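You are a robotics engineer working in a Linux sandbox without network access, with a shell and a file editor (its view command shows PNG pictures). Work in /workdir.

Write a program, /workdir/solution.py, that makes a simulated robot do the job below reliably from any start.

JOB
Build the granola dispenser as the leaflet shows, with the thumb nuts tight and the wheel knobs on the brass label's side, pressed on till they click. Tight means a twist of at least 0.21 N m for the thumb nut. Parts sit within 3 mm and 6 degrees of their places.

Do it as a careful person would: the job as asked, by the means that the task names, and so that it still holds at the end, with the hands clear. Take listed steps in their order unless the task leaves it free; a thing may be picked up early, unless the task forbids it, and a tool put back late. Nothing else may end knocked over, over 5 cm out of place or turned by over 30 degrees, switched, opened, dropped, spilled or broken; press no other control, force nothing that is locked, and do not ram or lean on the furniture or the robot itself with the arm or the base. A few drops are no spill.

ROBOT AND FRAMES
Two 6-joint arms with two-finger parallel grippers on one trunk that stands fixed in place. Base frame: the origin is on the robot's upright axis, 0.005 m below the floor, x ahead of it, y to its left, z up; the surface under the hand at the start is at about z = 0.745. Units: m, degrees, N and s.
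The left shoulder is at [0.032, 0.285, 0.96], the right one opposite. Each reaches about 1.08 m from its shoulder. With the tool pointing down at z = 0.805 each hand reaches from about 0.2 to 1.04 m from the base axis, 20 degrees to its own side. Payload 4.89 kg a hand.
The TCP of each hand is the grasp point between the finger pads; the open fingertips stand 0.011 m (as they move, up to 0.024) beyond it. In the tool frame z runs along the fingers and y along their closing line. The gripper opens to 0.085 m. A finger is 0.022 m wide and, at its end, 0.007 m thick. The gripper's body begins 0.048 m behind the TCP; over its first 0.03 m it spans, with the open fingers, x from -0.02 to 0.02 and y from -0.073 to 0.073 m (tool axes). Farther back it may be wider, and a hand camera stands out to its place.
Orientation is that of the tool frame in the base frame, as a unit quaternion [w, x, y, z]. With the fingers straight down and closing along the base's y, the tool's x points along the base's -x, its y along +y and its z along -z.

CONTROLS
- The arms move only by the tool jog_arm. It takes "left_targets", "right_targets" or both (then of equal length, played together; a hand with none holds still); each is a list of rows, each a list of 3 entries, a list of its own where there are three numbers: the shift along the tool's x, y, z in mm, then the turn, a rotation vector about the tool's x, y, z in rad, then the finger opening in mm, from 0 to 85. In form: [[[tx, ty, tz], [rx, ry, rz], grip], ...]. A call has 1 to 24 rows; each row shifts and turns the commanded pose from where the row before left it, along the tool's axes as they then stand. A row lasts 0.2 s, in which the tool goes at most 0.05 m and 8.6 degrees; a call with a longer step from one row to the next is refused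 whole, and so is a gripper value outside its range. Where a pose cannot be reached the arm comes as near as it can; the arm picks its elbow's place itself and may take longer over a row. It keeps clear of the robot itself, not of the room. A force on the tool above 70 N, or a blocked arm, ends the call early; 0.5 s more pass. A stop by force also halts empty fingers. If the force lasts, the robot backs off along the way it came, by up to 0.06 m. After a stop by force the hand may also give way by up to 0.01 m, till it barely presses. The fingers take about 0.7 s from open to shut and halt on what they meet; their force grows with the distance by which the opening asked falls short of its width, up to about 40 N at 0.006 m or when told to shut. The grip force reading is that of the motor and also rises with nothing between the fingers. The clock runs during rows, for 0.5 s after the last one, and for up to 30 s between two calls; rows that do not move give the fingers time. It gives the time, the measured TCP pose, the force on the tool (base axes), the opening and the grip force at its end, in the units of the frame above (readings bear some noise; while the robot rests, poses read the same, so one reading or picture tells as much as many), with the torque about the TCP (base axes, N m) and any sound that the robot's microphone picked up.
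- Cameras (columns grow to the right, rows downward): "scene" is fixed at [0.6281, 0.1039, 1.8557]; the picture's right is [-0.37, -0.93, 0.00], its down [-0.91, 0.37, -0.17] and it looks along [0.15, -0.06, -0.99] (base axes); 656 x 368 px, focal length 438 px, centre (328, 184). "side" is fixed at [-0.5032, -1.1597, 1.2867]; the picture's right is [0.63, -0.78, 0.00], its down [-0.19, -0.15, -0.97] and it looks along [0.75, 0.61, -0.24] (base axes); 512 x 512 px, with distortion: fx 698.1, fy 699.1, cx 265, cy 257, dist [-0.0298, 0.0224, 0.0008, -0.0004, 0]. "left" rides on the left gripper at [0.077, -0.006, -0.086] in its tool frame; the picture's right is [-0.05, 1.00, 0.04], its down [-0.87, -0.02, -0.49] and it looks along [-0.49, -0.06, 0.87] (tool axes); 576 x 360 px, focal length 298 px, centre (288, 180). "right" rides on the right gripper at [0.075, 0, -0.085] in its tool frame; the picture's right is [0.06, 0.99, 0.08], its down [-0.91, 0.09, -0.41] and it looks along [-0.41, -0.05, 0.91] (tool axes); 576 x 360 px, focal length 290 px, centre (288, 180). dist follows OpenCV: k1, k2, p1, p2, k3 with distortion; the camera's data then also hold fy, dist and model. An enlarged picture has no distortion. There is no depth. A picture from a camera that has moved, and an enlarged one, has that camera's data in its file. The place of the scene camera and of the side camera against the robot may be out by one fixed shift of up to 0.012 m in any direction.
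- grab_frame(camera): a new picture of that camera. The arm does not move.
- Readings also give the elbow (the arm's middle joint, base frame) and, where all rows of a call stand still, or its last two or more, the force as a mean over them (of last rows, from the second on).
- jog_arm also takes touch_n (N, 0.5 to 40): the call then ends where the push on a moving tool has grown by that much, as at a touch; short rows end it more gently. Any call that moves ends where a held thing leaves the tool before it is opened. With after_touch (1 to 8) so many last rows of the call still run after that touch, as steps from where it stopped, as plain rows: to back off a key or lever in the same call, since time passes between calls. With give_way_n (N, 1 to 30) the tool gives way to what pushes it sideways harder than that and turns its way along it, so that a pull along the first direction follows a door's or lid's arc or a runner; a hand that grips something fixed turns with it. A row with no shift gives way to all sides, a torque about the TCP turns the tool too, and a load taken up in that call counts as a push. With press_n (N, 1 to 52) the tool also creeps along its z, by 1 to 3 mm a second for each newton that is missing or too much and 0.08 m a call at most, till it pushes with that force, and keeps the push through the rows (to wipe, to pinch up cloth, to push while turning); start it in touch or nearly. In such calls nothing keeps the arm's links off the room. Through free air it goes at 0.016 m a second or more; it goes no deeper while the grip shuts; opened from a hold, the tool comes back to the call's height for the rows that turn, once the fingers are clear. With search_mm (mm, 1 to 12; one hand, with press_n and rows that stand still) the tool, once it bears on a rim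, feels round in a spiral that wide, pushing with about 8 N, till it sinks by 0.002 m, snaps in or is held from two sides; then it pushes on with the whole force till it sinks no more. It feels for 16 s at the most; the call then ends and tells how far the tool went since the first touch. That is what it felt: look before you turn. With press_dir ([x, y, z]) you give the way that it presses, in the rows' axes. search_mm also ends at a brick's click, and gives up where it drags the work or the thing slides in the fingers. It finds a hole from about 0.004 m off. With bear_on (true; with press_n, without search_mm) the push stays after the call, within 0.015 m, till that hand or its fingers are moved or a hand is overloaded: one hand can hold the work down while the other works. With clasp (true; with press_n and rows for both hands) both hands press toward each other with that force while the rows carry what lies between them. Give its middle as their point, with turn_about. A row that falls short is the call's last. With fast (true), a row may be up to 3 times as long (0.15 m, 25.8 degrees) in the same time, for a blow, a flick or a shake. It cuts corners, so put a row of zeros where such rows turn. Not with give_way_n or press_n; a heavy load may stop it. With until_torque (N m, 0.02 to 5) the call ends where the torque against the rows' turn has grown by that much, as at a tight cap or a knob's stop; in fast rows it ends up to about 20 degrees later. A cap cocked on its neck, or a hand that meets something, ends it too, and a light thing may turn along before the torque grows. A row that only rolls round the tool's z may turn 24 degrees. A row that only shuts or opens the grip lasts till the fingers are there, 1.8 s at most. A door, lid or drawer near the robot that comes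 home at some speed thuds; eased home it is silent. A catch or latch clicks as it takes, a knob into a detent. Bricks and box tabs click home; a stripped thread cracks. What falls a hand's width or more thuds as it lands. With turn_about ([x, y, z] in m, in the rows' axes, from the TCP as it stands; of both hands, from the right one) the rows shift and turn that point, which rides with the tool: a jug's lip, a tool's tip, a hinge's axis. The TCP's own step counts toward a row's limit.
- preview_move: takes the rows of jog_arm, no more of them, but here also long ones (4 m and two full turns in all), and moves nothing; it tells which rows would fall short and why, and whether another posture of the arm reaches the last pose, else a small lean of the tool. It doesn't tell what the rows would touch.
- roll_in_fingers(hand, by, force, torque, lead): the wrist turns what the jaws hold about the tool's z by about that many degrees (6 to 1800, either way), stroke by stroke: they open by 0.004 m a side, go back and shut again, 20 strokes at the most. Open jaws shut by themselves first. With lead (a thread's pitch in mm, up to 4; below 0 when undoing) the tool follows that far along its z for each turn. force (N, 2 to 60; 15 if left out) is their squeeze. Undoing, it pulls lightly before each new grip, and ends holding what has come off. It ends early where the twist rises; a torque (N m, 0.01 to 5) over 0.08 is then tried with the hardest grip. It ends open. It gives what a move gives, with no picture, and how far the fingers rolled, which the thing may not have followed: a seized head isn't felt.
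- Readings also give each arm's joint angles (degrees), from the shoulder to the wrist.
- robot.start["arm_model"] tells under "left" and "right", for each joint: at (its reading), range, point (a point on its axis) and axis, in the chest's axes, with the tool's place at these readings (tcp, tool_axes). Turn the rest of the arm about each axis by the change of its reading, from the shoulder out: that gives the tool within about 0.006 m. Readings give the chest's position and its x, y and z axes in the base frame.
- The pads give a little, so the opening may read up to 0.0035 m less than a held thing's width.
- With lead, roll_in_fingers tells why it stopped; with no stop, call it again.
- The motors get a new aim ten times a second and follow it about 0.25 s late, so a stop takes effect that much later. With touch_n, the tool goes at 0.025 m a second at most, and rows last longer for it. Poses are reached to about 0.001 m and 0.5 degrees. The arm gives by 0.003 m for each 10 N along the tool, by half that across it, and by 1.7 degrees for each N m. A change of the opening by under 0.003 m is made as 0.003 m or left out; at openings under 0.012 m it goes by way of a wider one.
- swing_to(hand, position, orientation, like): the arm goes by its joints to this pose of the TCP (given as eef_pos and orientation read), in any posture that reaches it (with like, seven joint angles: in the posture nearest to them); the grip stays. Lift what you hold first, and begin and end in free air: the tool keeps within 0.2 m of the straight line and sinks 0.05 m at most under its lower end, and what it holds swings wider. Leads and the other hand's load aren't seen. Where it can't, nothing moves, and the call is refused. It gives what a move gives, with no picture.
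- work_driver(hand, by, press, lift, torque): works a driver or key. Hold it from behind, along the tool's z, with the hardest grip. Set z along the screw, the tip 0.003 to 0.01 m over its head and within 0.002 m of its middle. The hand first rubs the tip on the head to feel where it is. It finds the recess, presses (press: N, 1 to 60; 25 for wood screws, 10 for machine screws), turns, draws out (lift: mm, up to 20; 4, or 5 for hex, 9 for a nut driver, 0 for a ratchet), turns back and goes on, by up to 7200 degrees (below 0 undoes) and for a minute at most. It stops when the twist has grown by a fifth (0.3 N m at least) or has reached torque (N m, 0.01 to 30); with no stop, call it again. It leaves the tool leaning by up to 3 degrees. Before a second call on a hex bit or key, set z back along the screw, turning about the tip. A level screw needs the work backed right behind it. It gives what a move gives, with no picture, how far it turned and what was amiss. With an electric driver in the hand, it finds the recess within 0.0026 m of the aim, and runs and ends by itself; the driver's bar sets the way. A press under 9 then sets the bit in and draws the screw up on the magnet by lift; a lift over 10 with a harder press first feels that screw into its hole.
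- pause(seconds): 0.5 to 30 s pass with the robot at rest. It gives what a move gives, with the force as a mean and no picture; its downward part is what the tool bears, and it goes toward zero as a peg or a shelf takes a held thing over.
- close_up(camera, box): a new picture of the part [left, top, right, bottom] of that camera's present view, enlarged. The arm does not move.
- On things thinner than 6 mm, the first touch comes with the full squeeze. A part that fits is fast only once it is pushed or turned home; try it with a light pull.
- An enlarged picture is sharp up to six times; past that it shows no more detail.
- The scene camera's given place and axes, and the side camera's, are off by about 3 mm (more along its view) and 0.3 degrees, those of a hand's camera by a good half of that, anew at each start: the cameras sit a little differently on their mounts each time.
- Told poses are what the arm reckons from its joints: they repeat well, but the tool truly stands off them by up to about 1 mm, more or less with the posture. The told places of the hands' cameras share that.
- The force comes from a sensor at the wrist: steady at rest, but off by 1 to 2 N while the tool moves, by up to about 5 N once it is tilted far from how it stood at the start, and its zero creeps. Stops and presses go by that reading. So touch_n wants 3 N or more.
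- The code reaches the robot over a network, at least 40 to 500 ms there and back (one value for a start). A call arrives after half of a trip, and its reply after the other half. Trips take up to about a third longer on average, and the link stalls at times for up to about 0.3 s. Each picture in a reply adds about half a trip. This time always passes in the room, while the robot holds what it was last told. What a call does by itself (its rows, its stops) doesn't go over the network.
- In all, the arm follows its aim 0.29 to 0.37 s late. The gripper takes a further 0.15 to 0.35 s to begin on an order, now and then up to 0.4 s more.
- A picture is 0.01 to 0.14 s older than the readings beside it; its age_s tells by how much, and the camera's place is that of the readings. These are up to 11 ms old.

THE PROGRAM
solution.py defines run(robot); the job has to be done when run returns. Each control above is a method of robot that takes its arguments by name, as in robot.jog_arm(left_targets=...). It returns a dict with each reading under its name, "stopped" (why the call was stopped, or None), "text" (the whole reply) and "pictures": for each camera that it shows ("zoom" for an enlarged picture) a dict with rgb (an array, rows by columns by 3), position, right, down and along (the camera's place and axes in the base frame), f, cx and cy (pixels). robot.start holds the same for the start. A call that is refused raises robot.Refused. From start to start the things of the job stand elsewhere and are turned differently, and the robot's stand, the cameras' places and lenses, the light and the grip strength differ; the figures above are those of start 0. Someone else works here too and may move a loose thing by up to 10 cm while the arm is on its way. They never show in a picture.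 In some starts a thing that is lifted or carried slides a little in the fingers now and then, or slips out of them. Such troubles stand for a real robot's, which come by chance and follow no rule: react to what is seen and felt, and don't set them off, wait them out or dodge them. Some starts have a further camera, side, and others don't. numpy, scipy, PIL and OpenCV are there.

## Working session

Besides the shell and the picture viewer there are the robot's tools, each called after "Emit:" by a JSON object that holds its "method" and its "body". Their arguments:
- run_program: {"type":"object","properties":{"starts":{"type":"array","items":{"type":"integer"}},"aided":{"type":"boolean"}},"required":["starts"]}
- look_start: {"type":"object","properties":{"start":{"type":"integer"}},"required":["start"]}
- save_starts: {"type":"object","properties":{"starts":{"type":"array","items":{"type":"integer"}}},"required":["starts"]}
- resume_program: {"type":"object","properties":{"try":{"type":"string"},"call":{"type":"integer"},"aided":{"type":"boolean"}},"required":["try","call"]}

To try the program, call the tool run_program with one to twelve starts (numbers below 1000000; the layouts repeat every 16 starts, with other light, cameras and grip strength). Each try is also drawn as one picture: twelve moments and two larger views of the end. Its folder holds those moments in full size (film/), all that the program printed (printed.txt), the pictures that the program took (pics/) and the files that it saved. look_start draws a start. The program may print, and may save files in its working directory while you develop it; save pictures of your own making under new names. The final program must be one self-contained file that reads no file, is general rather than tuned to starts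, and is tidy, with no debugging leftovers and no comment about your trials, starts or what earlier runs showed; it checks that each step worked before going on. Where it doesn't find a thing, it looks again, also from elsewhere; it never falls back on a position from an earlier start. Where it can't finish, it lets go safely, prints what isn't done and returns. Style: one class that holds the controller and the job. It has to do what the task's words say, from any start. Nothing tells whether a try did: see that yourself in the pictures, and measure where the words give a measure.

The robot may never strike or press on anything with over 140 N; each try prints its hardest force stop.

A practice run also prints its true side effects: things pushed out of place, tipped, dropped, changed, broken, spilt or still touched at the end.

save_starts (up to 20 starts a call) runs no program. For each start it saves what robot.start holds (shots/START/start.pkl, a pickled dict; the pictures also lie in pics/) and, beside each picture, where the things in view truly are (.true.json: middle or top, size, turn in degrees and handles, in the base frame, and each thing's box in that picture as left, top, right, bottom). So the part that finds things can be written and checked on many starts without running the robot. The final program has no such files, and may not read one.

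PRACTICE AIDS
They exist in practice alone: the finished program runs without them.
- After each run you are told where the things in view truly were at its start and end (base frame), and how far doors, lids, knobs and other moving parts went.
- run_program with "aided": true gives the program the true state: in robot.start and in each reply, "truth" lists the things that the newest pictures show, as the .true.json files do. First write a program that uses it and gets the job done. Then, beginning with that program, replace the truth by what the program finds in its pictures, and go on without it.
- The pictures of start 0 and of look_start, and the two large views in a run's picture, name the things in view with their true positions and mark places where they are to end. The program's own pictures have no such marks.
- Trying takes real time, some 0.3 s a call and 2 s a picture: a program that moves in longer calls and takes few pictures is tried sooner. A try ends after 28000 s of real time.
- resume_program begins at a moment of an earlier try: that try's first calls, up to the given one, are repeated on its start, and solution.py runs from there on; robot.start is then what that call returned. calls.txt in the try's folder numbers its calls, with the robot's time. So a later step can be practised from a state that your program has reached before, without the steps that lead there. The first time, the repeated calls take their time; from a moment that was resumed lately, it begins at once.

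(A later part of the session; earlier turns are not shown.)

View /workdir/v/a.jpg

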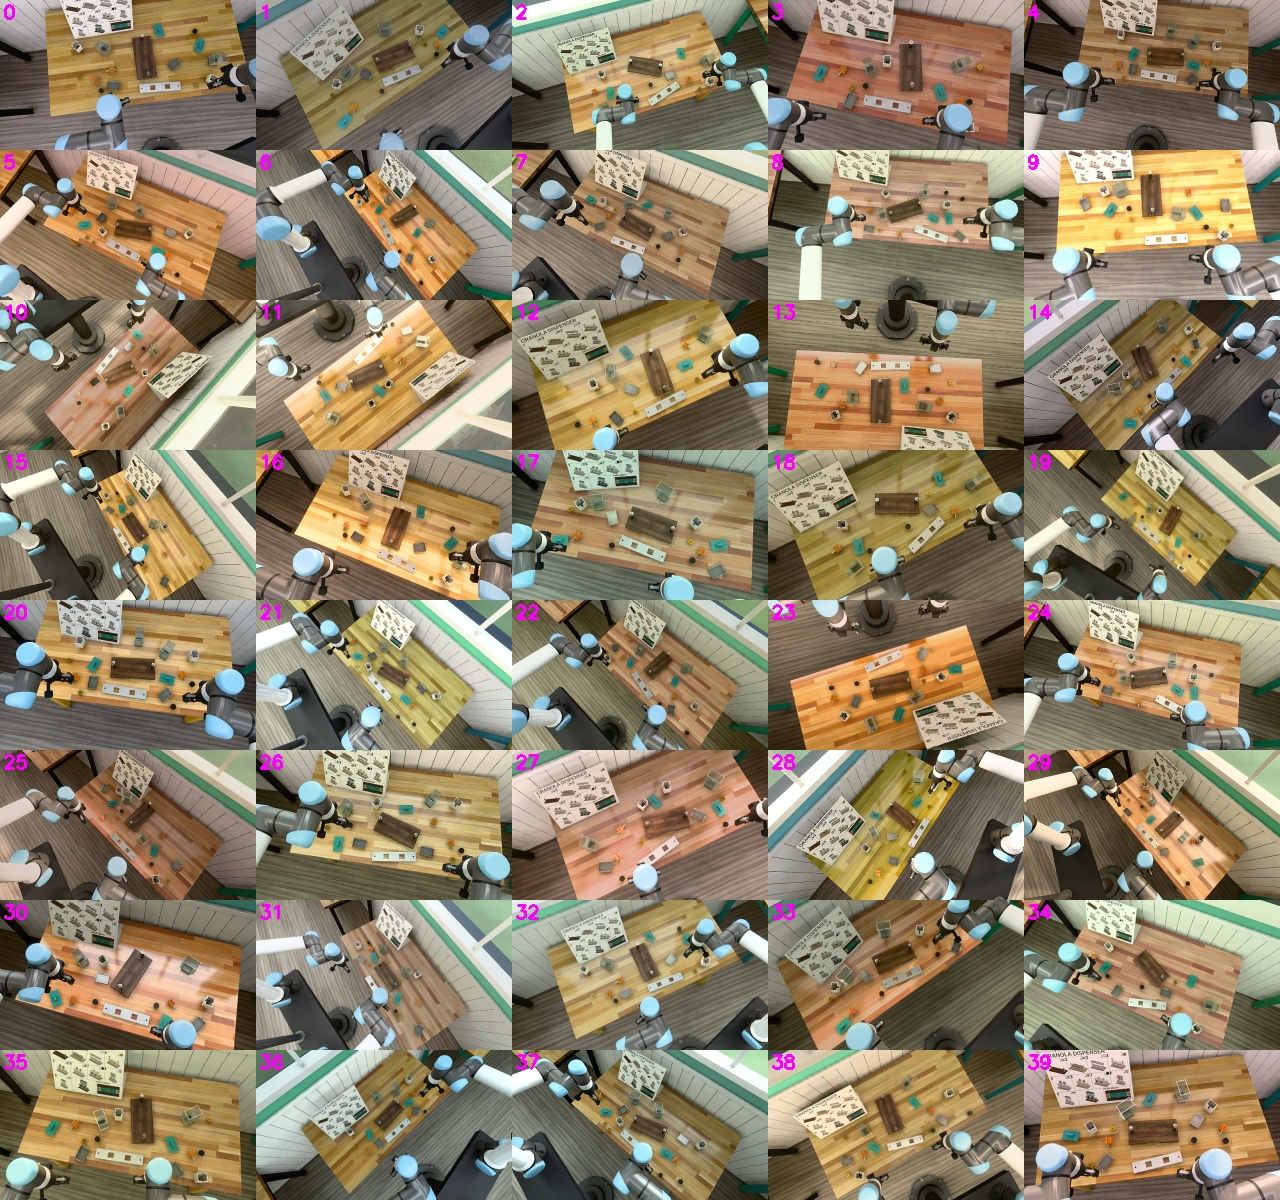

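```bash
cd /workdir && ls src dev && wc -l src/*.py && cat src/00_head.py src/03_arm.py
```

```text
dev:
c1.py
dims.py
ed.py
fing.py
g.py
geo.py
harness.py
j1.py
lg.sh
lib0.py
mk.sh
mont.py
off.py
p1.py
p2.py
p3.py
p4.py
r.py
reach.py
sizes.py
t.py
tr.py
tri.py

src:
00_head.py
03_arm.py
05_shapes.py
10_motion.py
15_look.py
20_fit.py
30_plan.py
40_job.py
  177 src/00_head.py
   83 src/03_arm.py
   60 src/05_shapes.py
  192 src/10_motion.py
  150 src/15_look.py
   88 src/20_fit.py
   98 src/30_plan.py
  208 src/40_job.py
 1056 total
"""Builds the granola dispenser with two arms.

The scene camera finds the parts roughly. The hand cameras, calibrated on the bridge plate, fit
each part's edges to get its exact pose: on the table, in the fingers and once it is in its place.
Poses are 4 x 4 matrices in the base frame; lengths are in metres, except in the drawings (mm).
"""
import itertools
from types import SimpleNamespace

import cv2
import numpy as np
from scipy.spatial.distance import cdist
from scipy.spatial.transform import Rotation

MM = 0.001
HANDS = ("left", "right")
SIDE = {"left": 1.0, "right": -1.0}
UP = np.array([0.0, 0.0, 1.0])


# ---------------------------------------------------------------------------------- geometry

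def shift(x=0.0, y=0.0, z=0.0):
    pose = np.eye(4)
    pose[:3, 3] = x, y, z
    return pose


def turn(axis, degrees):
    i, j = {"x": (1, 2), "y": (2, 0), "z": (0, 1)}[axis]
    pose = np.eye(4)
    pose[i, i] = pose[j, j] = np.cos(np.radians(degrees))
    pose[j, i] = np.sin(np.radians(degrees))
    pose[i, j] = -pose[j, i]
    return pose


def nudge(six):
    """The pose made of a shift and a rotation vector."""
    pose = shift(*six[:3])
    pose[:3, :3] = cv2.Rodrigues(np.array(six[3:6], float))[0]
    return pose


def inv(pose):
    return np.linalg.inv(pose)


def carry(pose, points):
    return points @ pose[:3, :3].T + pose[:3, 3]


def unit(vectors):
    return vectors / (np.linalg.norm(vectors, axis=-1, keepdims=True) + 1e-12)


def wrap(degrees, period=360.0):
    return (degrees + period / 2) % period - period / 2


def heading(vector):
    return np.degrees(np.arctan2(vector[1], vector[0]))


def angle_between(a, b):
    return np.degrees(np.arccos(np.clip(unit(a) @ unit(b), -1, 1)))


def rotvec(pose):
    return Rotation.from_matrix(pose[:3, :3]).as_rotvec()


def gap(a, b):
    """How far two poses lie apart, in metres and in degrees."""
    return np.linalg.norm(a[:3, 3] - b[:3, 3]), np.degrees(np.linalg.norm(rotvec(inv(a) @ b)))


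# ------------------------------------------------------------------------------------ solids
# A shape is a list of boxes and rods; one marked "cut" is taken out of those before it.

def box(length, width, bottom, top, x=0.0, y=0.0, cut=False, frame=np.eye(4), rod=False, seen=True):
    pose = frame @ shift(x * MM, y * MM, (bottom + top) / 2 * MM)
    half = np.array([length, width, top - bottom]) / 2 * MM
    return SimpleNamespace(pose=pose, back=inv(pose), half=half, cut=cut, rod=rod, seen=seen)


def rod(diameter, bottom, top, **more):
    return box(diameter, diameter, bottom, top, rod=True, **more)


def beyond(solid, points):
    """How far points lie beyond each pair of a solid's faces; all below zero means inside."""
    local = np.abs(carry(solid.back, points))
    if solid.rod:
        return np.stack([np.hypot(local[..., 0], local[..., 1]), local[..., 2]], -1) - solid.half[1:]
    return local - solid.half


def inside(shape, points):
    filled = np.zeros(points.shape[:-1], bool)
    for solid in shape:
        filled[beyond(solid, points).max(-1) < 0] = not solid.cut
    return filled


def distance_to(shape, points):
    """Distance of points from a shape, with its hollows counted as filled."""
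    nearest = np.full(points.shape[:-1], np.inf)
    for solid in shape:
        if not solid.cut:
            over = beyond(solid, points)
            nearest = np.minimum(nearest, np.linalg.norm(np.maximum(over, 0), axis=-1) + np.minimum(over.max(-1), 0))
    return nearest


def hides(shape, points, eye):
    """Which points the shape hides from the eye."""
    spans = []
    for solid in shape:
        start = carry(solid.back, points)
        way = unit(carry(solid.back, eye) - start) + 1e-9
        ends = np.stack([(-solid.half - start) / way, (solid.half - start) / way])
        enter, leave = ends.min(0).max(1), ends.max(0).min(1)
        if solid.rod:
            a = (way[:, :2] ** 2).sum(1)
            b = (way[:, :2] * start[:, :2]).sum(1)
            root = np.sqrt(np.maximum(b * b - a * ((start[:, :2] ** 2).sum(1) - solid.half[0] ** 2), 0))
            enter, leave = np.maximum(enter, (-b - root) / a), np.minimum(leave, (-b + root) / a)
        spans.append((enter, leave))
    probes = np.maximum(np.concatenate(spans), 0) + 0.4 * MM
    filled = np.zeros(probes.shape, bool)
    for solid, (enter, leave) in zip(shape, spans):
        filled[(probes > enter) & (probes < leave)] = not solid.cut
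    return (filled & (probes < np.linalg.norm(eye - points, axis=1))).any(0)


def creases(shape, spacing):
    """Points along a shape's edges, and the edges' directions there."""
    rows = []
    for solid in (solid for solid in shape if solid.seen):
        local = []
        if solid.rod:
            count = max(24, int(2 * np.pi * solid.half[0] / spacing))
            for angle, end in itertools.product(np.arange(count) * 2 * np.pi / count, (-1, 1)):
                out = np.array([np.cos(angle), np.sin(angle), 0])
                local.append(((out + end * UP) * solid.half, np.cross(UP, out), out))
        else:
            for axis, a, b in itertools.product(range(3), (-1, 1), (-1, 1)):
                along, first, second = np.roll(np.eye(3), -axis, 0)
                count = int(2 * solid.half[axis] / spacing)
                for part in (np.arange(count) + 0.5) / max(count, 1) * 2 - 1:
                    local.append(((part * along + a * first + b * second) * solid.half, along, first))
        placed = np.array(local) @ solid.pose[:3, :3].T
        placed[:, 0] += solid.pose[:3, 3]
        rows.append(placed)
    points, along, first = np.concatenate(rows).transpose(1, 0, 2)
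    second = np.cross(along, first)
    around = sum(inside(shape, points + 0.1 * MM * (a * first + b * second)).astype(int)
                 for a, b in itertools.product((-1, 1), repeat=2))
    return points[around % 2 == 1], along[around % 2 == 1]


def flanks(shape, eye, spacing):
    """Points along the outlines of a shape's rods as the eye sees them, and their directions."""
    points, along = [np.zeros((0, 3))], [np.zeros((0, 3))]
    for solid in shape:
        local = carry(solid.back, eye)
        if solid.rod and solid.seen and not solid.cut and np.hypot(*local[:2]) > 3 * solid.half[0]:
            heights = np.arange(spacing / 2 - solid.half[2], solid.half[2], spacing)
            for side in (-1, 1):
                angle = np.arctan2(local[1], local[0]) + side * np.arccos(solid.half[0] / np.hypot(*local[:2]))
                rim = solid.half[0] * np.array([np.cos(angle), np.sin(angle), 0])
                points.append(carry(solid.pose, rim + heights[:, None] * UP))
                along.append(np.tile(solid.pose[:3, 2], (len(heights), 1)))
    return np.concatenate(points), np.concatenate(along)


# --------------------------------------------------------------------------------------- arm
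# Joint angles are in degrees, from the shoulder to the wrist, without the reading that is always 0.

SHOULDER = {hand: np.array([0.06, 0.42 * SIDE[hand], 0.96]) for hand in HANDS}
UPPER_ARM, FOREARM, WRIST_ASIDE, WRIST_AHEAD, HAND_LENGTH = 0.425, 0.392, 0.134, 0.1, 0.242
JOINT_RANGE = np.array([(-120, 120), (-45, 108), (7, 155), (-60, 268), (25, 155), (-170, 170)])
DOWN = turn("y", 180)
REST = {hand: shift(0.27, 0.74 * SIDE[hand], 1.08) @ turn("z", 60 * SIDE[hand]) @ DOWN for hand in HANDS}
PAD = np.array([(x, 0, -z) for x in range(-11, 12) for z in range(38)]) * MM  # a pad's face, from its tip
APPROACH = 0.08  # the hand comes in along its axis from this far
SLACK = 0.014  # the fingers open this much wider than a part


def arm_frames(hand, joints):
    """Frames at the elbow, at the forearm's end, at the wrist's middle and at the TCP."""
    side = SIDE[hand]
    elbow = shift(*SHOULDER[hand]) @ turn("z", -side * joints[0]) @ turn("y", joints[1]) @ shift(z=UPPER_ARM)
    fore = elbow @ turn("y", joints[2]) @ shift(z=FOREARM) @ turn("y", -joints[3])
    wrist = fore @ shift(WRIST_AHEAD, -side * WRIST_ASIDE) @ turn("x", side * (joints[4] - 90))
    return elbow, fore, wrist, wrist @ turn("z", side * joints[5]) @ shift(z=-HAND_LENGTH) @ DOWN


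def arm_joints(hand, pose):
    """The joint angles for a tool pose with the elbow up, or None if it is out of reach."""
    side, along = SIDE[hand], pose[:3, 2]
    wrist = pose[:3, 3] - HAND_LENGTH * along - SHOULDER[hand]
    if np.hypot(*wrist[:2]) < 0.25:
        return None
    bearing = np.arctan2(wrist[1], wrist[0]) + side * np.arcsin(WRIST_ASIDE / np.hypot(*wrist[:2]))
    out, across = np.array([np.cos(bearing), np.sin(bearing), 0]), np.array([-np.sin(bearing), np.cos(bearing), 0])
    pitch = np.arctan2(along @ out, -along[2])
    ahead = np.cos(pitch) * out + np.sin(pitch) * UP
    reach, height = wrist @ out - WRIST_AHEAD * np.cos(pitch), wrist[2] - WRIST_AHEAD * np.sin(pitch)
    bend = (reach ** 2 + height ** 2 - UPPER_ARM ** 2 - FOREARM ** 2) / (2 * UPPER_ARM * FOREARM)
    if abs(bend) > 1:
        return None
    elbow = np.arccos(bend)
    lift = np.arctan2(reach, height) - np.arctan2(FOREARM * np.sin(elbow), UPPER_ARM + FOREARM * bend)
    roll = np.arctan2(-pose[:3, 1] @ ahead, -pose[:3, 0] @ ahead)
    joints = np.degrees([-side * bearing, lift, elbow, lift + elbow + pitch,
                         np.pi / 2 + side * np.arcsin(np.clip(along @ across, -1, 1)), side * roll])
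    return joints if ((joints > JOINT_RANGE[:, 0]) & (joints < JOINT_RANGE[:, 1])).all() else None


def fingertip(opening):
    """How far the fingertips stand beyond the TCP: they swing forward as they shut."""
    return np.sqrt(0.057 ** 2 - (opening / 2 - 0.006) ** 2) - 0.0328


def finger_balls(opening):
    """Balls (x, y, z, radius in the tool frame) that fill the fingers."""
    tip = fingertip(opening)
    # Each row: distance from the tip, from the pad's face and from the finger's middle plane; radius.
    rows = np.array([(3, 3.5, 8, 3.8), (3, 3.5, 2.5, 3.8), (12, 6.5, 5, 7), (21, 6.5, 5, 7), (31, 6.5, 5, 7),
                     (45, 10, 6, 11), (50, 24, 6, 11), (66, 20, 6, 16)]) * MM
    return np.array([(a * x, b * (opening / 2 + y), tip - back, radius)
                     for back, y, x, radius in rows for a in (-1, 1) for b in (-1, 1)])


def finger_screen(opening):
    """The fingers as solids in the tool frame, somewhat enlarged, for what they hide from the hand's camera."""
    tip, face = fingertip(opening) / MM, opening / 2 / MM
    return [box(42, 150, -100, -46)] + [solid for side in (-1, 1) for solid in (
        box(25, 17, tip - 40, tip + 1.5, y=side * (face + 7)), box(32, 40, tip - 62, tip - 36, y=side * (face + 15)))]


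# Gripper body, camera and wrist, with some room to spare.
HAND_BALLS = MM * np.array([(0, y, -68, 21) for y in (-54, -28, 28, 54)] + [(0, y, -60, 13) for y in (-12, 12)]
                           + [(0, 0, -z, 47) for z in (118, 150, 185)] + [(0, 0, -225, 56), (0, 0, -262, 56)]
                           + [(81, 0, -98, 29), (56, 0, -114, 18), (-43, 0, -99, 28)])


def arm_balls(hand, joints, opening):
    """Balls in the base frame that fill an arm, the fingers first."""
    elbow, fore, wrist, tool = arm_frames(hand, joints)
    balls = np.concatenate([finger_balls(opening), HAND_BALLS])
    balls[:, :3] = carry(tool, balls[:, :3])
    aside = -SIDE[hand] * WRIST_ASIDE * fore[:3, 1]
    links = [fore[:3, 3] + part * aside for part in (0, 0.5, 1)] + [fore[:3, 3] + aside + 0.05 * fore[:3, 0]]
    links += list(np.linspace(fore[:3, 3], elbow[:3, 3], 7)[1:])
    return np.concatenate([balls, np.c_[links, np.full(len(links), 0.058)]])
```

```bash
cd /workdir && cat src/05_shapes.py src/10_motion.py
```

```text
def walls(length, width, bottom, top, thick):
    return ([box(thick, width, bottom, top, x=side * (length - thick) / 2) for side in (-1, 1)]
            + [box(length, thick, bottom, top, y=side * (width - thick) / 2) for side in (-1, 1)])


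# ------------------------------------------------------------------------------------- parts
# Drawn at their largest size, each from the middle of its foot; the wheel from its middle.
# The brass label is on the base's -y side, and the wheel's long axle end points along -y.

BAY, POST = 51, 126
AXLE = turn("x", 90)
DRAWINGS = {
    "base": [box(293.4, 139.4, 0.6, 14)]
    + [solid for x in (-BAY, BAY) for solid in (box(91, 65, 14, 17, x), box(86, 60, 14, 17, x, cut=True))]
    + [solid for x in (-POST, POST) for solid in (rod(23.6, 14, 82, x=x), rod(8, 82, 106, x=x))],
    "bridge": [box(284, 58, 0, 10)] + [box(35, 31, 0, 10, x, cut=True) for x in (-BAY, BAY)]
    + [rod(9.5, 0, 10, x=x, cut=True) for x in (-POST, POST)],
    "dish": [box(84, 58, 0, 16), box(79, 53, 3, 16, cut=True)],
    "nut": [rod(30, 5, 15), rod(8.5, 5, 15, cut=True)],
    "chute": [box(34, 30, 2, 22), box(54, 44, 22, 76), box(48, 38, 25, 76, cut=True), box(28, 24, 0, 25, cut=True),
              box(9.2, 44, 43.4, 76, cut=True)],
    "wheel": [rod(8, -25.2, 42.8, frame=AXLE), rod(16, -17, 17, frame=AXLE)]
    + [box(41.7, 3, -17, 17, frame=AXLE @ turn("z", angle)) for angle in (0, 60, 120)],
    "knob": [rod(20, 0, 12), rod(34, 12, 24)],
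    "hopper": [box(61, 51, 0, 14.3), box(55, 45, 0, 12, cut=True, seen=False), box(48, 38, 12, 14.3, cut=True),
               box(94, 58, 117.7, 118), box(88, 52, 117.7, 118, cut=True)],
    "lid": [box(87, 51, 0.5, 6.5), box(95.8, 59.6, 6.5, 9.6), box(39.4, 12, 9.6, 27)],
    "pads": [box(22, 6.65, -26.2, 11.3, y=side * 46) for side in (-1, 1)]
    + [box(16, 7, -25, 5, y=side * 52.8, seen=False) for side in (-1, 1)]
    + [box(5, 110, 8.5, 12, x=side * 11, cut=True, seen=False) for side in (-1, 1)],
}
# What the fingers and the arm have to keep off.
BODIES = dict(DRAWINGS, dish=[box(84, 58, 0, 3)] + walls(84, 58, 0, 16, 2.5), nut=[rod(30, 0, 15)],
              wheel=[rod(8, -26, 43, frame=AXLE), rod(42, -17, 17, frame=AXLE)],
              hopper=[box(62, 52, 0, 30), box(94, 58, 30, 60)] + walls(94, 58, 60, 118, 3))
# Height of a drawing's origin when the part rests on the table.
RESTING = dict.fromkeys(DRAWINGS, 0.0) | {"wheel": 18.9}
# Ways to hold a part: turn of the closing line from the part's y, width between the pads, middle of the
# contact, lowest height for the fingertips, and a cost; from 6 on: only to fetch the part nearer.
GRIPS = {
    "dish": [(0, 58, (0, 0, 12), 5, 0), (90, 2.5, (40.7, 0, 12), 5, 6)],
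    "bridge": [(0, 58, (0, 0, 8), 2, 0)],
    "nut": [(0, 30, (0, 0, 10), 4, 0)],
    "chute": [(90, 54, (0, 0, 65), 52, 0), (0, 44, (0, 0, 65), 52, 0.3)],
    "wheel": [(0, 69, (0, -8.8, 0), -12, 0), (90, 8, (0, -40, 0), -10, 6)],
    "knob": [(0, 34, (0, 0, 18), 4, 0)],
    "hopper": [(0, 58, (0, 0, 105), 90, 0), (0, 58, (28, 0, 103), 86, 1), (90, 3, (45.5, 0, 108), 96, 6)],
    "lid": [(0, 12, (0, 0, 21), 12, 0), (90, 40, (0, 0, 21), 12, 1)],
}
SEEN = 0.45  # a part counts as seen when this share of its edges is found
TILTS = (0, 10, 20, 30, 38, 45, 52, 60)
# Where each part belongs: on which part, how high on that one's drawing, and how deep it goes in.
SEATS = {
    "dish": ("base", 14, 3), "bridge": ("base", 83, 25), "nut": ("bridge", 10, 15), "chute": ("bridge", -12, 22),
    "wheel": ("chute", 47.4, 50), "knob": ("wheel", 31, 12), "hopper": ("chute", 64, 12), "lid": ("hopper", 111.5, 6.5),
}
# Close fits on a loose part: the mouth's length and width, and 1 for a collar or -1 for a plug.
MOUTHS = {"hopper": (55, 45, 1), "lid": (87, 51, -1)}


class DispenserBuilder:
    """The controller and the job. A step that can't be done raises RuntimeError."""

    def __init__(self, robot):
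        self.robot = robot
        self.state = dict(robot.start)
        self.opening = {hand: min(self.width(hand), 0.085) for hand in HANDS}
        self.held = dict.fromkeys(HANDS)
        self.aim = {hand: self.tool(hand) for hand in HANDS}
        self.lenses = robot.start["pictures"]
        self.mount = {hand: inv(self.tool(hand)) @ self.camera_pose(self.lenses[hand]) for hand in HANDS}
        self.lens_error = {camera: np.eye(4) for camera in self.lenses}
        self.edges = {kind: creases(shape, 1.6 * MM) for kind, shape in DRAWINGS.items()}
        self.corners = {kind: creases(shape, 7 * MM)[0] for kind, shape in BODIES.items()}
        self.scale = 0.967
        self.table = 0.74
        self.things = []
        self.barrier = np.zeros((0, 3))

    # ------------------------------------------------------------------------------- readings

    def call(self, control, **arguments):
        reply = getattr(self.robot, control)(**arguments)
        self.state.update(reply)
        return reply

    def tool(self, hand):
        pose = shift(*self.state[hand + "_eef_pos"])
        pose[:3, :3] = Rotation.from_quat(np.roll(self.state[hand + "_orientation"], -1)).as_matrix()
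        return pose

    def joints(self, hand):
        return np.delete(self.state[hand + "_joint angles"], 2)

    def width(self, hand):
        return self.state[hand + "_gripper_width"]

    def force(self, hand):
        return np.array(self.state[hand + "_ft_force"])

    def at(self, x=0.0, y=0.0, z=0.0):
        """A shift given in the drawings' measures."""
        return shift(*np.array([x, y, z]) * self.scale * MM)

    # ------------------------------------------------------------------------------ clearance

    def room_around(self, balls, things):
        """The least distance from balls to any of the things."""
        least = 0.1
        for thing in things:
            local = carry(inv(self.sized(thing.pose)), balls[:, :3])
            corners = self.corners[thing.kind]
            near = np.maximum(local - corners.max(0), corners.min(0) - local).max(1) < balls[:, 3] + 0.04
            if near.any():
                least = min(least, (distance_to(BODIES[thing.kind], local[near]) * self.scale - balls[near, 3]).min())
        return least

    def room(self, hand, joints, opening, things, load=None, alone=False):
        """The least distance of an arm and its load from the things, the other arm and the furniture."""
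        balls = arm_balls(hand, joints, opening)
        if (balls[:, 2] - balls[:, 3]).min() < self.table - 1.0 * MM:
            return -1.0
        if load is not None:
            corners = carry(arm_frames(hand, joints)[3] @ self.sized(load.in_hand), self.corners[load.kind])
            balls = np.concatenate([balls, np.c_[corners, np.zeros(len(corners))]])
        fixed, other = np.c_[self.barrier, np.zeros(len(self.barrier))], self.other(hand)
        if not alone:
            fixed = np.concatenate([fixed, arm_balls(other, self.joints(other), self.width(other))])
        fixed = fixed[np.linalg.norm(fixed[:, :3] - balls[0, :3], axis=1) < 0.55]
        apart = cdist(balls[:, :3], fixed[:, :3]) - balls[:, 3:] - fixed[:, 3]
        return min(self.room_around(balls, things), apart.min(initial=0.1))

    @staticmethod
    def other(hand):
        return HANDS[1 - HANDS.index(hand)]

    def standing(self, *but):
        """The things that are in no hand."""
        left_out = list(self.held.values()) + list(but)
        return [thing for thing in self.things if not thing.lost and not any(thing is one for one in left_out)]

    # --------------------------------------------------------------------------------- moving

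    def jog(self, hand, poses, still=0, **options):
        """Leads a hand through poses, one to a row, and stays for some more rows. Gives the last reply."""
        chain = [self.aim[hand]] + list(poses)
        chain += chain[-1:] * still
        steps = [inv(a) @ b for a, b in zip(chain, chain[1:])]
        rows = [[(step[:3, 3] / MM).round(4).tolist(), rotvec(step).round(7).tolist(), float(self.opening[hand] / MM)]
                for step in steps]
        for first in range(0, len(rows), 24):
            reply = self.call("jog_arm", **{hand + "_targets": rows[first:first + 24]}, **options)
            if reply["stopped"]:
                break
        self.expect(hand, chain[-1])
        load = self.held[hand]
        if load is not None and ("left the tool" in reply["text"] or self.width(hand) < load.hold.width - 5 * MM):
            load.pose, load.lost, self.held[hand] = self.tool(hand) @ load.in_hand, True, None
            raise RuntimeError(f"the {load.kind} slipped out of the fingers")
        return reply

    def expect(self, hand, pose):
        """Reckons the commanded pose: between the pose asked for and the measured one, and never far from that."""
        miss = inv(self.tool(hand)) @ pose
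        limit = np.array([0.4 * MM] * 3 + [0.003] * 3)
        six = np.r_[miss[:3, 3], rotvec(miss)] / 2
        self.aim[hand] = self.tool(hand) @ nudge(six * (np.abs(six) < 1.5 * limit))

    @staticmethod
    def line(start, goal, step, angle=6.0):
        """Poses along the straight way from start to goal."""
        length, degrees = gap(start, goal)
        count = int(max(length / step, degrees / angle)) + 1
        change = inv(start) @ goal
        six = np.r_[change[:3, 3], rotvec(change)]
        return [start @ nudge(six * i / count) for i in range(1, count + 1)]

    def slide(self, hand, goal, step=0.015, still=0, **options):
        return self.jog(hand, self.line(self.aim[hand], goal, step), still, **options)

    def settle(self, hand, goal, points=np.zeros((1, 3)), within=0.4 * MM):
        """Brings a hand to a pose, correcting it till the points (tool frame) are close to their places."""
        self.slide(hand, goal, still=2)
        for _ in range(3):
            if np.linalg.norm(carry(self.tool(hand), points) - carry(goal, points), axis=1).max() < within:
                break
            note('miss', pp(inv(self.tool(hand)) @ goal))
            self.jog(hand, [goal], still=1)

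    def set_fingers(self, hand, opening):
        opening = float(np.clip(opening, 0, 0.085))
        if abs(opening - self.opening[hand]) > 0.5 * MM:
            self.opening[hand] = opening
            self.jog(hand, [], still=2)

    def raised(self, hand, pose, lift):
        """The pose lifted, and drawn toward the shoulder as far as the arm needs for that."""
        inward = unit((SHOULDER[hand] - pose[:3, 3]) * [1, 1, 0])
        for back in np.arange(0, 0.2 if lift > 0 else 0, 0.01):
            lifted = shift(*(back * inward + lift * UP)) @ pose
            joints = arm_joints(hand, lifted)
            if joints is not None and joints[2] > 20:
                return lifted
        return pose

    def route(self, hand, goal):
        """Poses that lead up, across over everything on the table, and down to the goal."""
        start, load, things = self.aim[hand], self.held[hand], self.standing()
        straight = self.line(start, goal, 0.02)
        if gap(start, goal)[0] < 0.15 and all(self.free(hand, pose, 0.008) for pose in straight):
            return straight
        lowest = finger_balls(self.width(hand))[:, :3]
        if load is not None:
            lowest = np.concatenate([lowest, carry(self.sized(load.in_hand), self.corners[load.kind])])
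        best, best_room = None, -np.inf
        for height in self.table + np.array([0.14, 0.19, 0.24, 0.31, 0.37]):
            over_start, over_goal = (self.raised(hand, pose, height - carry(pose, lowest)[:, 2].min()) for pose in (start, goal))
            first, last = arm_joints(hand, over_start), arm_joints(hand, over_goal)
            if last is None:
                continue
            first = self.joints(hand) if first is None else first
            fine = np.linspace(first, last, 25)
            frames = [arm_frames(hand, joints)[3] for joints in fine]
            pace = np.array([gap(a, b) for a, b in zip(frames, frames[1:])]).max(0) / (0.044, 8.0)
            across = np.linspace(first, last, int(24 * pace.max()) + 2)
            least = min(self.room(hand, joints, self.width(hand), things, load) for joints in across)
            if least > best_room + 2 * MM:
                best_room = least
                best = (self.line(start, over_start, 0.025) + [arm_frames(hand, joints)[3] for joints in across[1:]]
                        + self.line(over_goal, goal, 0.025))
            if least > 0.025:
                break
        if best_room < 2 * MM:
            raise RuntimeError(f"the {hand} arm has no clear way")
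        return best

    def travel(self, hand, goal):
        """Takes a hand to a pose in free air."""
        reply = self.jog(hand, self.route(hand, goal), still=2)
        note('travel miss', pp(inv(goal) @ self.tool(hand)))
        if not reply["stopped"] and gap(self.tool(hand), goal)[0] > 4 * MM:
            reply = self.slide(hand, goal, still=2)
        if reply["stopped"] or gap(self.tool(hand), goal)[0] > 6 * MM:
            raise RuntimeError(f"the {hand} arm didn't arrive: {reply['stopped']}")

    def parked(self, hand):
        return gap(self.tool(hand), REST[hand])[0] < 0.02

    def park(self, hand):
        """Takes an arm back to its own side, clear of the table and of the scene camera's view."""
        if not self.parked(hand):
            self.travel(hand, REST[hand])
```

```bash
cd /workdir && cat src/15_look.py src/20_fit.py
```

```text
    # ------------------------------------------------------------------------------- pictures

    @staticmethod
    def camera_pose(picture):
        pose = shift(*picture["position"])
        pose[:3, :3] = Rotation.from_matrix(np.array([picture["right"], picture["down"], picture["along"]]).T).as_matrix()
        return pose

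    def snap(self, camera, points=None):
        """A new view from a camera, enlarged as far as the given points allow."""
        lens = self.lenses[camera]
        size = np.array(lens["rgb"].shape[1::-1])
        part = 1.0
        if points is not None:
            pose = self.tool(camera) @ self.mount[camera] if camera in HANDS else self.camera_pose(lens)
            whole = SimpleNamespace(f=lens["f"], centre=np.array([lens["cx"], lens["cy"]]))
            where = np.clip(self.pixels(whole, carry(inv(pose @ self.lens_error[camera]), points)), 0, size)
            part = max((np.ptp(where, axis=0) / size).max(), 1 / 6)
        if part > 0.9:
            picture = self.call("grab_frame", camera=camera)["pictures"][camera]
        else:
            corner = np.clip((where.min(0) + where.max(0) - part * size) / 2, 0, size * (1 - part))
            frame = [int(value) for value in (*corner, *(corner + part * size))]
            picture = self.call("close_up", camera=camera, box=frame)["pictures"]["zoom"]
        return self.view(camera, picture)

    def view(self, camera, picture):
        told = self.camera_pose(picture)
        view = SimpleNamespace(told=told, pose=told @ self.lens_error[camera], f=picture["f"], screens=[], size=np.array(picture["rgb"].shape[1::-1]),
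                               centre=np.array([picture["cx"], picture["cy"]]) - 0.5,
                               image=cv2.GaussianBlur(np.asarray(picture["rgb"], np.float32), (0, 0), 0.7))
        if camera in HANDS:
            view.tool = told @ inv(self.mount[camera])
            view.screens.append((finger_screen(self.width(camera)), view.tool))
        return view

    def around(self, kind, pose, margin):
        """Points that enclose a part with a margin."""
        corners = carry(self.sized(pose), self.corners[kind])
        return np.concatenate([corners + margin * way for way in np.concatenate([np.eye(3), -np.eye(3)])[[0, 1, 3, 4]]])

    @staticmethod
    def edge_maps(image):
        """For eight directions, how clearly an edge of that direction passes at or next to each pixel."""
        slope_x, slope_y = (cv2.Sobel(image, cv2.CV_32F, *order) / 8 for order in ((1, 0), (0, 1)))
        xx, yy, xy = (slope_x ** 2).sum(2), (slope_y ** 2).sum(2), (slope_x * slope_y).sum(2)
        contrast = np.sqrt(xx + yy) / (image.mean(2) + 40)
        strength, doubled = contrast ** 2 / (contrast ** 2 + 0.06 ** 2), np.arctan2(-2 * xy, yy - xx)
        maps = []
        for direction in np.arange(8) * np.pi / 4:
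            match = cv2.dilate((strength * np.maximum(np.cos(doubled - direction), 0) ** 2).astype(np.float32), np.ones((3, 3)))
            maps.append(cv2.GaussianBlur(match, (0, 0), 0.7) - 0.5 * cv2.blur(match, (21, 21)))
        return np.array(maps)

    def search(self, view, kind, poses, shifts, screens=()):
        """Tries each pose with each shift (base frame). Gives the one that suits the picture's edges best, and how well."""
        depth = np.linalg.norm(carry(self.sized(poses[0]), self.edges[kind][0]).mean(0) - view.pose[:3, 3])
        shrink = min(1.0, depth / view.f / (0.7 * MM))
        maps = self.edge_maps(cv2.resize(view.image, None, fx=shrink, fy=shrink, interpolation=cv2.INTER_AREA))
        maps[:, [0, -1]] = maps[:, :, [0, -1]] = 0
        limit = np.array(maps.shape[:0:-1]) - 1
        local_shifts = (shifts @ view.pose[:3, :3]).astype(np.float32)
        best, best_score = poses[0], -1.0
        for pose in poses:
            points, along = self.outline(view, kind, self.sized(pose), screens)
            if len(points) < 15:
                continue
            chosen = np.linspace(0, len(points) - 1, min(len(points), 130)).astype(int)
            to_camera = inv(view.pose) @ self.sized(pose)
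            local = carry(to_camera, points[chosen])
            tangent = self.pixels(view, carry(to_camera, (points + MM * along)[chosen])) - self.pixels(view, local)
            direction = np.round(heading(tangent.T) / 22.5).astype(int) % 8
            where = (self.pixels(view, local.astype(np.float32) + local_shifts[:, None]) + 0.5) * shrink
            where = np.clip(where, 0, limit).astype(int)
            scores = maps[direction, where[..., 1], where[..., 0]].mean(1)
            if scores.max() > best_score:
                best, best_score = shift(*shifts[scores.argmax()]) @ pose, scores.max()
        return best, best_score

    @staticmethod
    def grid(first, second, reach, step=1.4 * MM):
        """Shifts along two directions that fill a circle."""
        steps = np.arange(-int(reach / step), int(reach / step) + 1) * step
        return np.array([a * first + b * second for a in steps for b in steps if np.hypot(a, b) <= reach])

    def refine(self, views, kind, pose, spread, screens=(), frame=None, reaches=(2.0, 1.2, 0.8, 0.5)):
        """Fits a part's pose; spread is how far it may be off along (mm) and about (degrees) the frame's axes."""
        frame = pose if frame is None else frame
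        rest = self.sized(inv(frame) @ pose)
        spread = np.r_[np.array(spread[:3]) * MM, np.radians(spread[3:])]
        six, share, _ = self.fit(views, kind, lambda x, view: inv(view.pose) @ frame @ nudge(x) @ rest, spread, screens, reaches)
        return frame @ nudge(six) @ inv(frame) @ pose, share

    def locate(self, view, kind, pose, reach, swing, screens=(), height=0.7):
        """Finds a standing part within reach (m) and swing (degrees) of a pose. Gives its pose and the share of its edges seen."""
        step = np.degrees(1.6 * MM / np.abs(self.corners[kind][:, :2]).max())
        count = 0 if kind in ("nut", "knob") else int(swing / step)
        centre = shift(*pose[:3, 3])
        poses = [centre @ turn("z", i * step) @ inv(centre) @ pose for i in range(-count, count + 1)]
        rough, _ = self.search(view, kind, poses, self.grid(*np.eye(3)[:2], reach), screens)
        return self.refine([view], kind, rough, (3, 3, height, 0.05, 0.05, 3), screens, shift(*rough[:3, 3]))

    def viewpoint(self, hand, point, bearing, lean, distance):
        """The tool pose from which the hand's camera looks at a point along a bearing, leaning from straight down."""
        sight = unit(self.mount[hand][:3, :3] @ [0, -0.2, 1])
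        pose = turn("z", bearing) @ turn("y", np.degrees(np.arctan2(-sight[0], sight[2])) - lean) @ DOWN
        pose[:3, 3] = point - pose[:3, :3] @ (self.mount[hand][:3, 3] + distance * sight)
        return pose

    def free(self, hand, pose, margin=0.02):
        """Whether the hand, as it is, can stand at a pose."""
        joints = arm_joints(hand, pose)
        return (joints is not None and joints[2] > 12
                and self.room(hand, joints, self.width(hand), self.standing(), self.held[hand]) > margin)

    def calibrate(self, hand):
        """Learns from the open fingers' pads how the hand's camera truly sits. Tells whether they were seen well."""
        self.set_fingers(hand, 0.085)
        self.lens_error[hand] = np.eye(4)
        view = self.snap(hand, carry(self.tool(hand), self.edges["pads"][0] * 1.2))
        view.screens = []
        size, self.scale = self.scale, 1.0
        shifts = np.array(list(itertools.product(np.arange(-7, 7.1, 0.7) * MM, repeat=3)))
        rough, _ = self.search(view, "pads", [view.tool], shifts)
        pads, share = self.refine([view], "pads", rough, (2, 2, 2, 0.01, 0.01, 0.01))
        self.scale = size
        self.lens_error[hand] = inv(view.pose) @ view.tool @ inv(pads) @ view.pose
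        note('lens', pp(self.lens_error[hand]))
        return share > 0.65

    def measure(self, hand, thing):
        """Looks at a part from three sides. Gives the parts' size and the table's height."""
        out = heading(thing.pose[:3, 3] - SHOULDER[hand])
        views = []
        for lean, distance in ((5, 0.38), (-15, 0.24), (40, 0.26)):
            tries = (self.viewpoint(hand, thing.pose[:3, 3], out, lean + more, distance + back)
                     for more in (0, -10, 10, 20, 30) for back in (0, 0.05, 0.1))
            pose = next((pose for pose in tries if self.free(hand, pose, 0.03)), None)
            if pose is not None:
                self.travel(hand, pose)
                if not views:
                    self.calibrate(hand)
                views.append(self.snap(hand, self.around(thing.kind, thing.pose, 0.025)))
        pose, _ = self.locate(views[0], thing.kind, thing.pose, 0.025, 4, height=10)
        x, share, doubt = self.fit(
            views, thing.kind, lambda x, view: inv(view.pose) @ self.sized(pose @ nudge(x)) @ np.diag([1 + x[6]] * 3 + [1]),
            [0.01, 0.01, 0.01, 0.001, 0.001, 0.03, 0.03], reaches=(8, 6, 4, 3, 2, 1.2, 0.8, 0.6))
        thing.pose = pose @ nudge(x)
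        return self.scale * (1 + x[6]), thing.pose[2, 3]

    # -------------------------------------------------------------------------- fitting edges

    @staticmethod
    def pixels(view, local):
        """Columns and rows of points that are given in the camera's frame."""
        return view.f * local[..., :2] / np.maximum(local[..., 2:], 0.01) + view.centre

    @staticmethod
    def sample(image, pixels):
        flat = pixels.reshape(len(pixels), -1, 2).astype(np.float32)
        values = cv2.remap(image, flat, None, cv2.INTER_LINEAR, borderMode=cv2.BORDER_REPLICATE)
        return values.reshape(pixels.shape[:-1] + image.shape[2:])

    def sized(self, pose):
        """The pose of a drawing, with the size that the parts have at this start."""
        return pose @ np.diag([self.scale, self.scale, self.scale, 1.0])

    def outline(self, view, kind, drawing, screens=()):
        """The edge points of a part (drawing: its sized pose) that a view shows, and their directions."""
        shape = DRAWINGS[kind]
        eye = view.pose[:3, 3]
        local_eye = carry(inv(drawing), eye)
        points, along = map(np.concatenate, zip(self.edges[kind], flanks(shape, local_eye, 1.5 * MM)))
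        world = carry(drawing, points)
        where = self.pixels(view, carry(inv(view.pose), world))
        shown = ((where > 3) & (where < view.size - 4)).all(1)
        shown &= np.abs((unit(points - local_eye) * along).sum(1)) < 0.97
        shown &= ~hides(shape, points, local_eye)
        for screen, pose in list(screens) + view.screens:
            shown &= ~hides(screen, carry(inv(pose), world), carry(inv(pose), eye))
        return points[shown], along[shown]

    def trace(self, view, to_camera, points, along, reach):
        """Looks to both sides of each edge point, by reach pixels, for an edge in the picture."""
        where = self.pixels(view, carry(to_camera, points))
        tangent = unit(self.pixels(view, carry(to_camera, points + MM * along)) - where)
        normal = tangent[:, ::-1] * [1, -1]
        steps = np.arange(-np.ceil(reach) - 1.5, np.ceil(reach) + 1.6, 0.5)
        grid = (where[:, None, None] + normal[:, None, None] * steps[:, None, None]
                + tangent[:, None, None] * np.arange(-2, 3)[:, None])
        profile = self.sample(view.image, grid).mean(2)
        slope = np.linalg.norm(profile[:, 2:] - profile[:, :-2], axis=2)
        before, here, after = slope[:, :-2], slope[:, 1:-1], slope[:, 2:]
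        contrast = here / (profile[:, 2:-2].mean(2) + 40)
        peak = (here >= before) & (here > after) & (contrast > 0.02)
        offset = steps[2:-2] + 0.25 * (after - before) / np.maximum(2 * here - before - after, 1e-6)
        merit = peak * np.sqrt(contrast) * np.exp(-(steps[2:-2] / reach) ** 2)
        best = np.arange(len(points)), merit.argmax(1)
        weight = peak[best] * contrast[best] / (contrast[best] + 0.05)
        return where + normal * np.where(peak[best], offset[best], 0)[:, None], normal, weight

    def fit(self, views, kind, to_camera, spread, screens=(), reaches=(3.0, 1.5, 0.8, 0.5)):
        """Finds the numbers x for which the drawing, placed by to_camera(x, view), lies on the views' edges.

        Each number is expected within its spread of zero; reaches are how far (mm) each round looks for edges.
        Gives the numbers, the share of edge points found in the worst direction, and how unsure each number is.
        """
        spread = np.array(spread, float)
        x = np.zeros(len(spread))
        share, doubt = 0.0, spread
        for reach in reaches:
            traced = []
            for view in views:
                placed = to_camera(x * spread, view)
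                points, along = self.outline(view, kind, view.pose @ placed, screens)
                if len(points) > 8:
                    span = max(1.5, reach * MM * view.f / np.median(carry(placed, points)[:, 2]))
                    traced.append((view, points, *self.trace(view, placed, points, along, span), np.full(len(points), span)))
            if not traced:
                break
            normals, weight, span = (np.concatenate([row[i] for row in traced]) for i in (3, 4, 5))

            def misses(values):
                return np.concatenate([((self.pixels(view, carry(to_camera(values * spread, view), points)) - found) * normal).sum(1)
                                       for view, points, found, normal, _, _ in traced])

            miss = misses(x)
            slopes = np.stack([(misses(x + 1e-3 * step) - miss) / 1e-3 for step in np.eye(len(x))], 1)
            for _ in range(6):
                trust = 0.25 * weight / (1 + (4 * miss / span) ** 2) ** 2
                normal_matrix = slopes.T @ (slopes * trust[:, None]) + np.eye(len(x))
                step = np.linalg.solve(normal_matrix, -slopes.T @ (trust * miss) - x)
                x, miss = x + step, miss + slopes @ step
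            met = normals[(weight > 0) & (np.abs(miss) < np.maximum(1.0, 0.7 * span))]
            share = np.linalg.eigvals(np.linalg.solve(normals.T @ normals + np.eye(2), met.T @ met)).real.min()
            doubt = np.sqrt(np.diag(np.linalg.inv(normal_matrix))) * spread
        return x * spread, share, doubt
```

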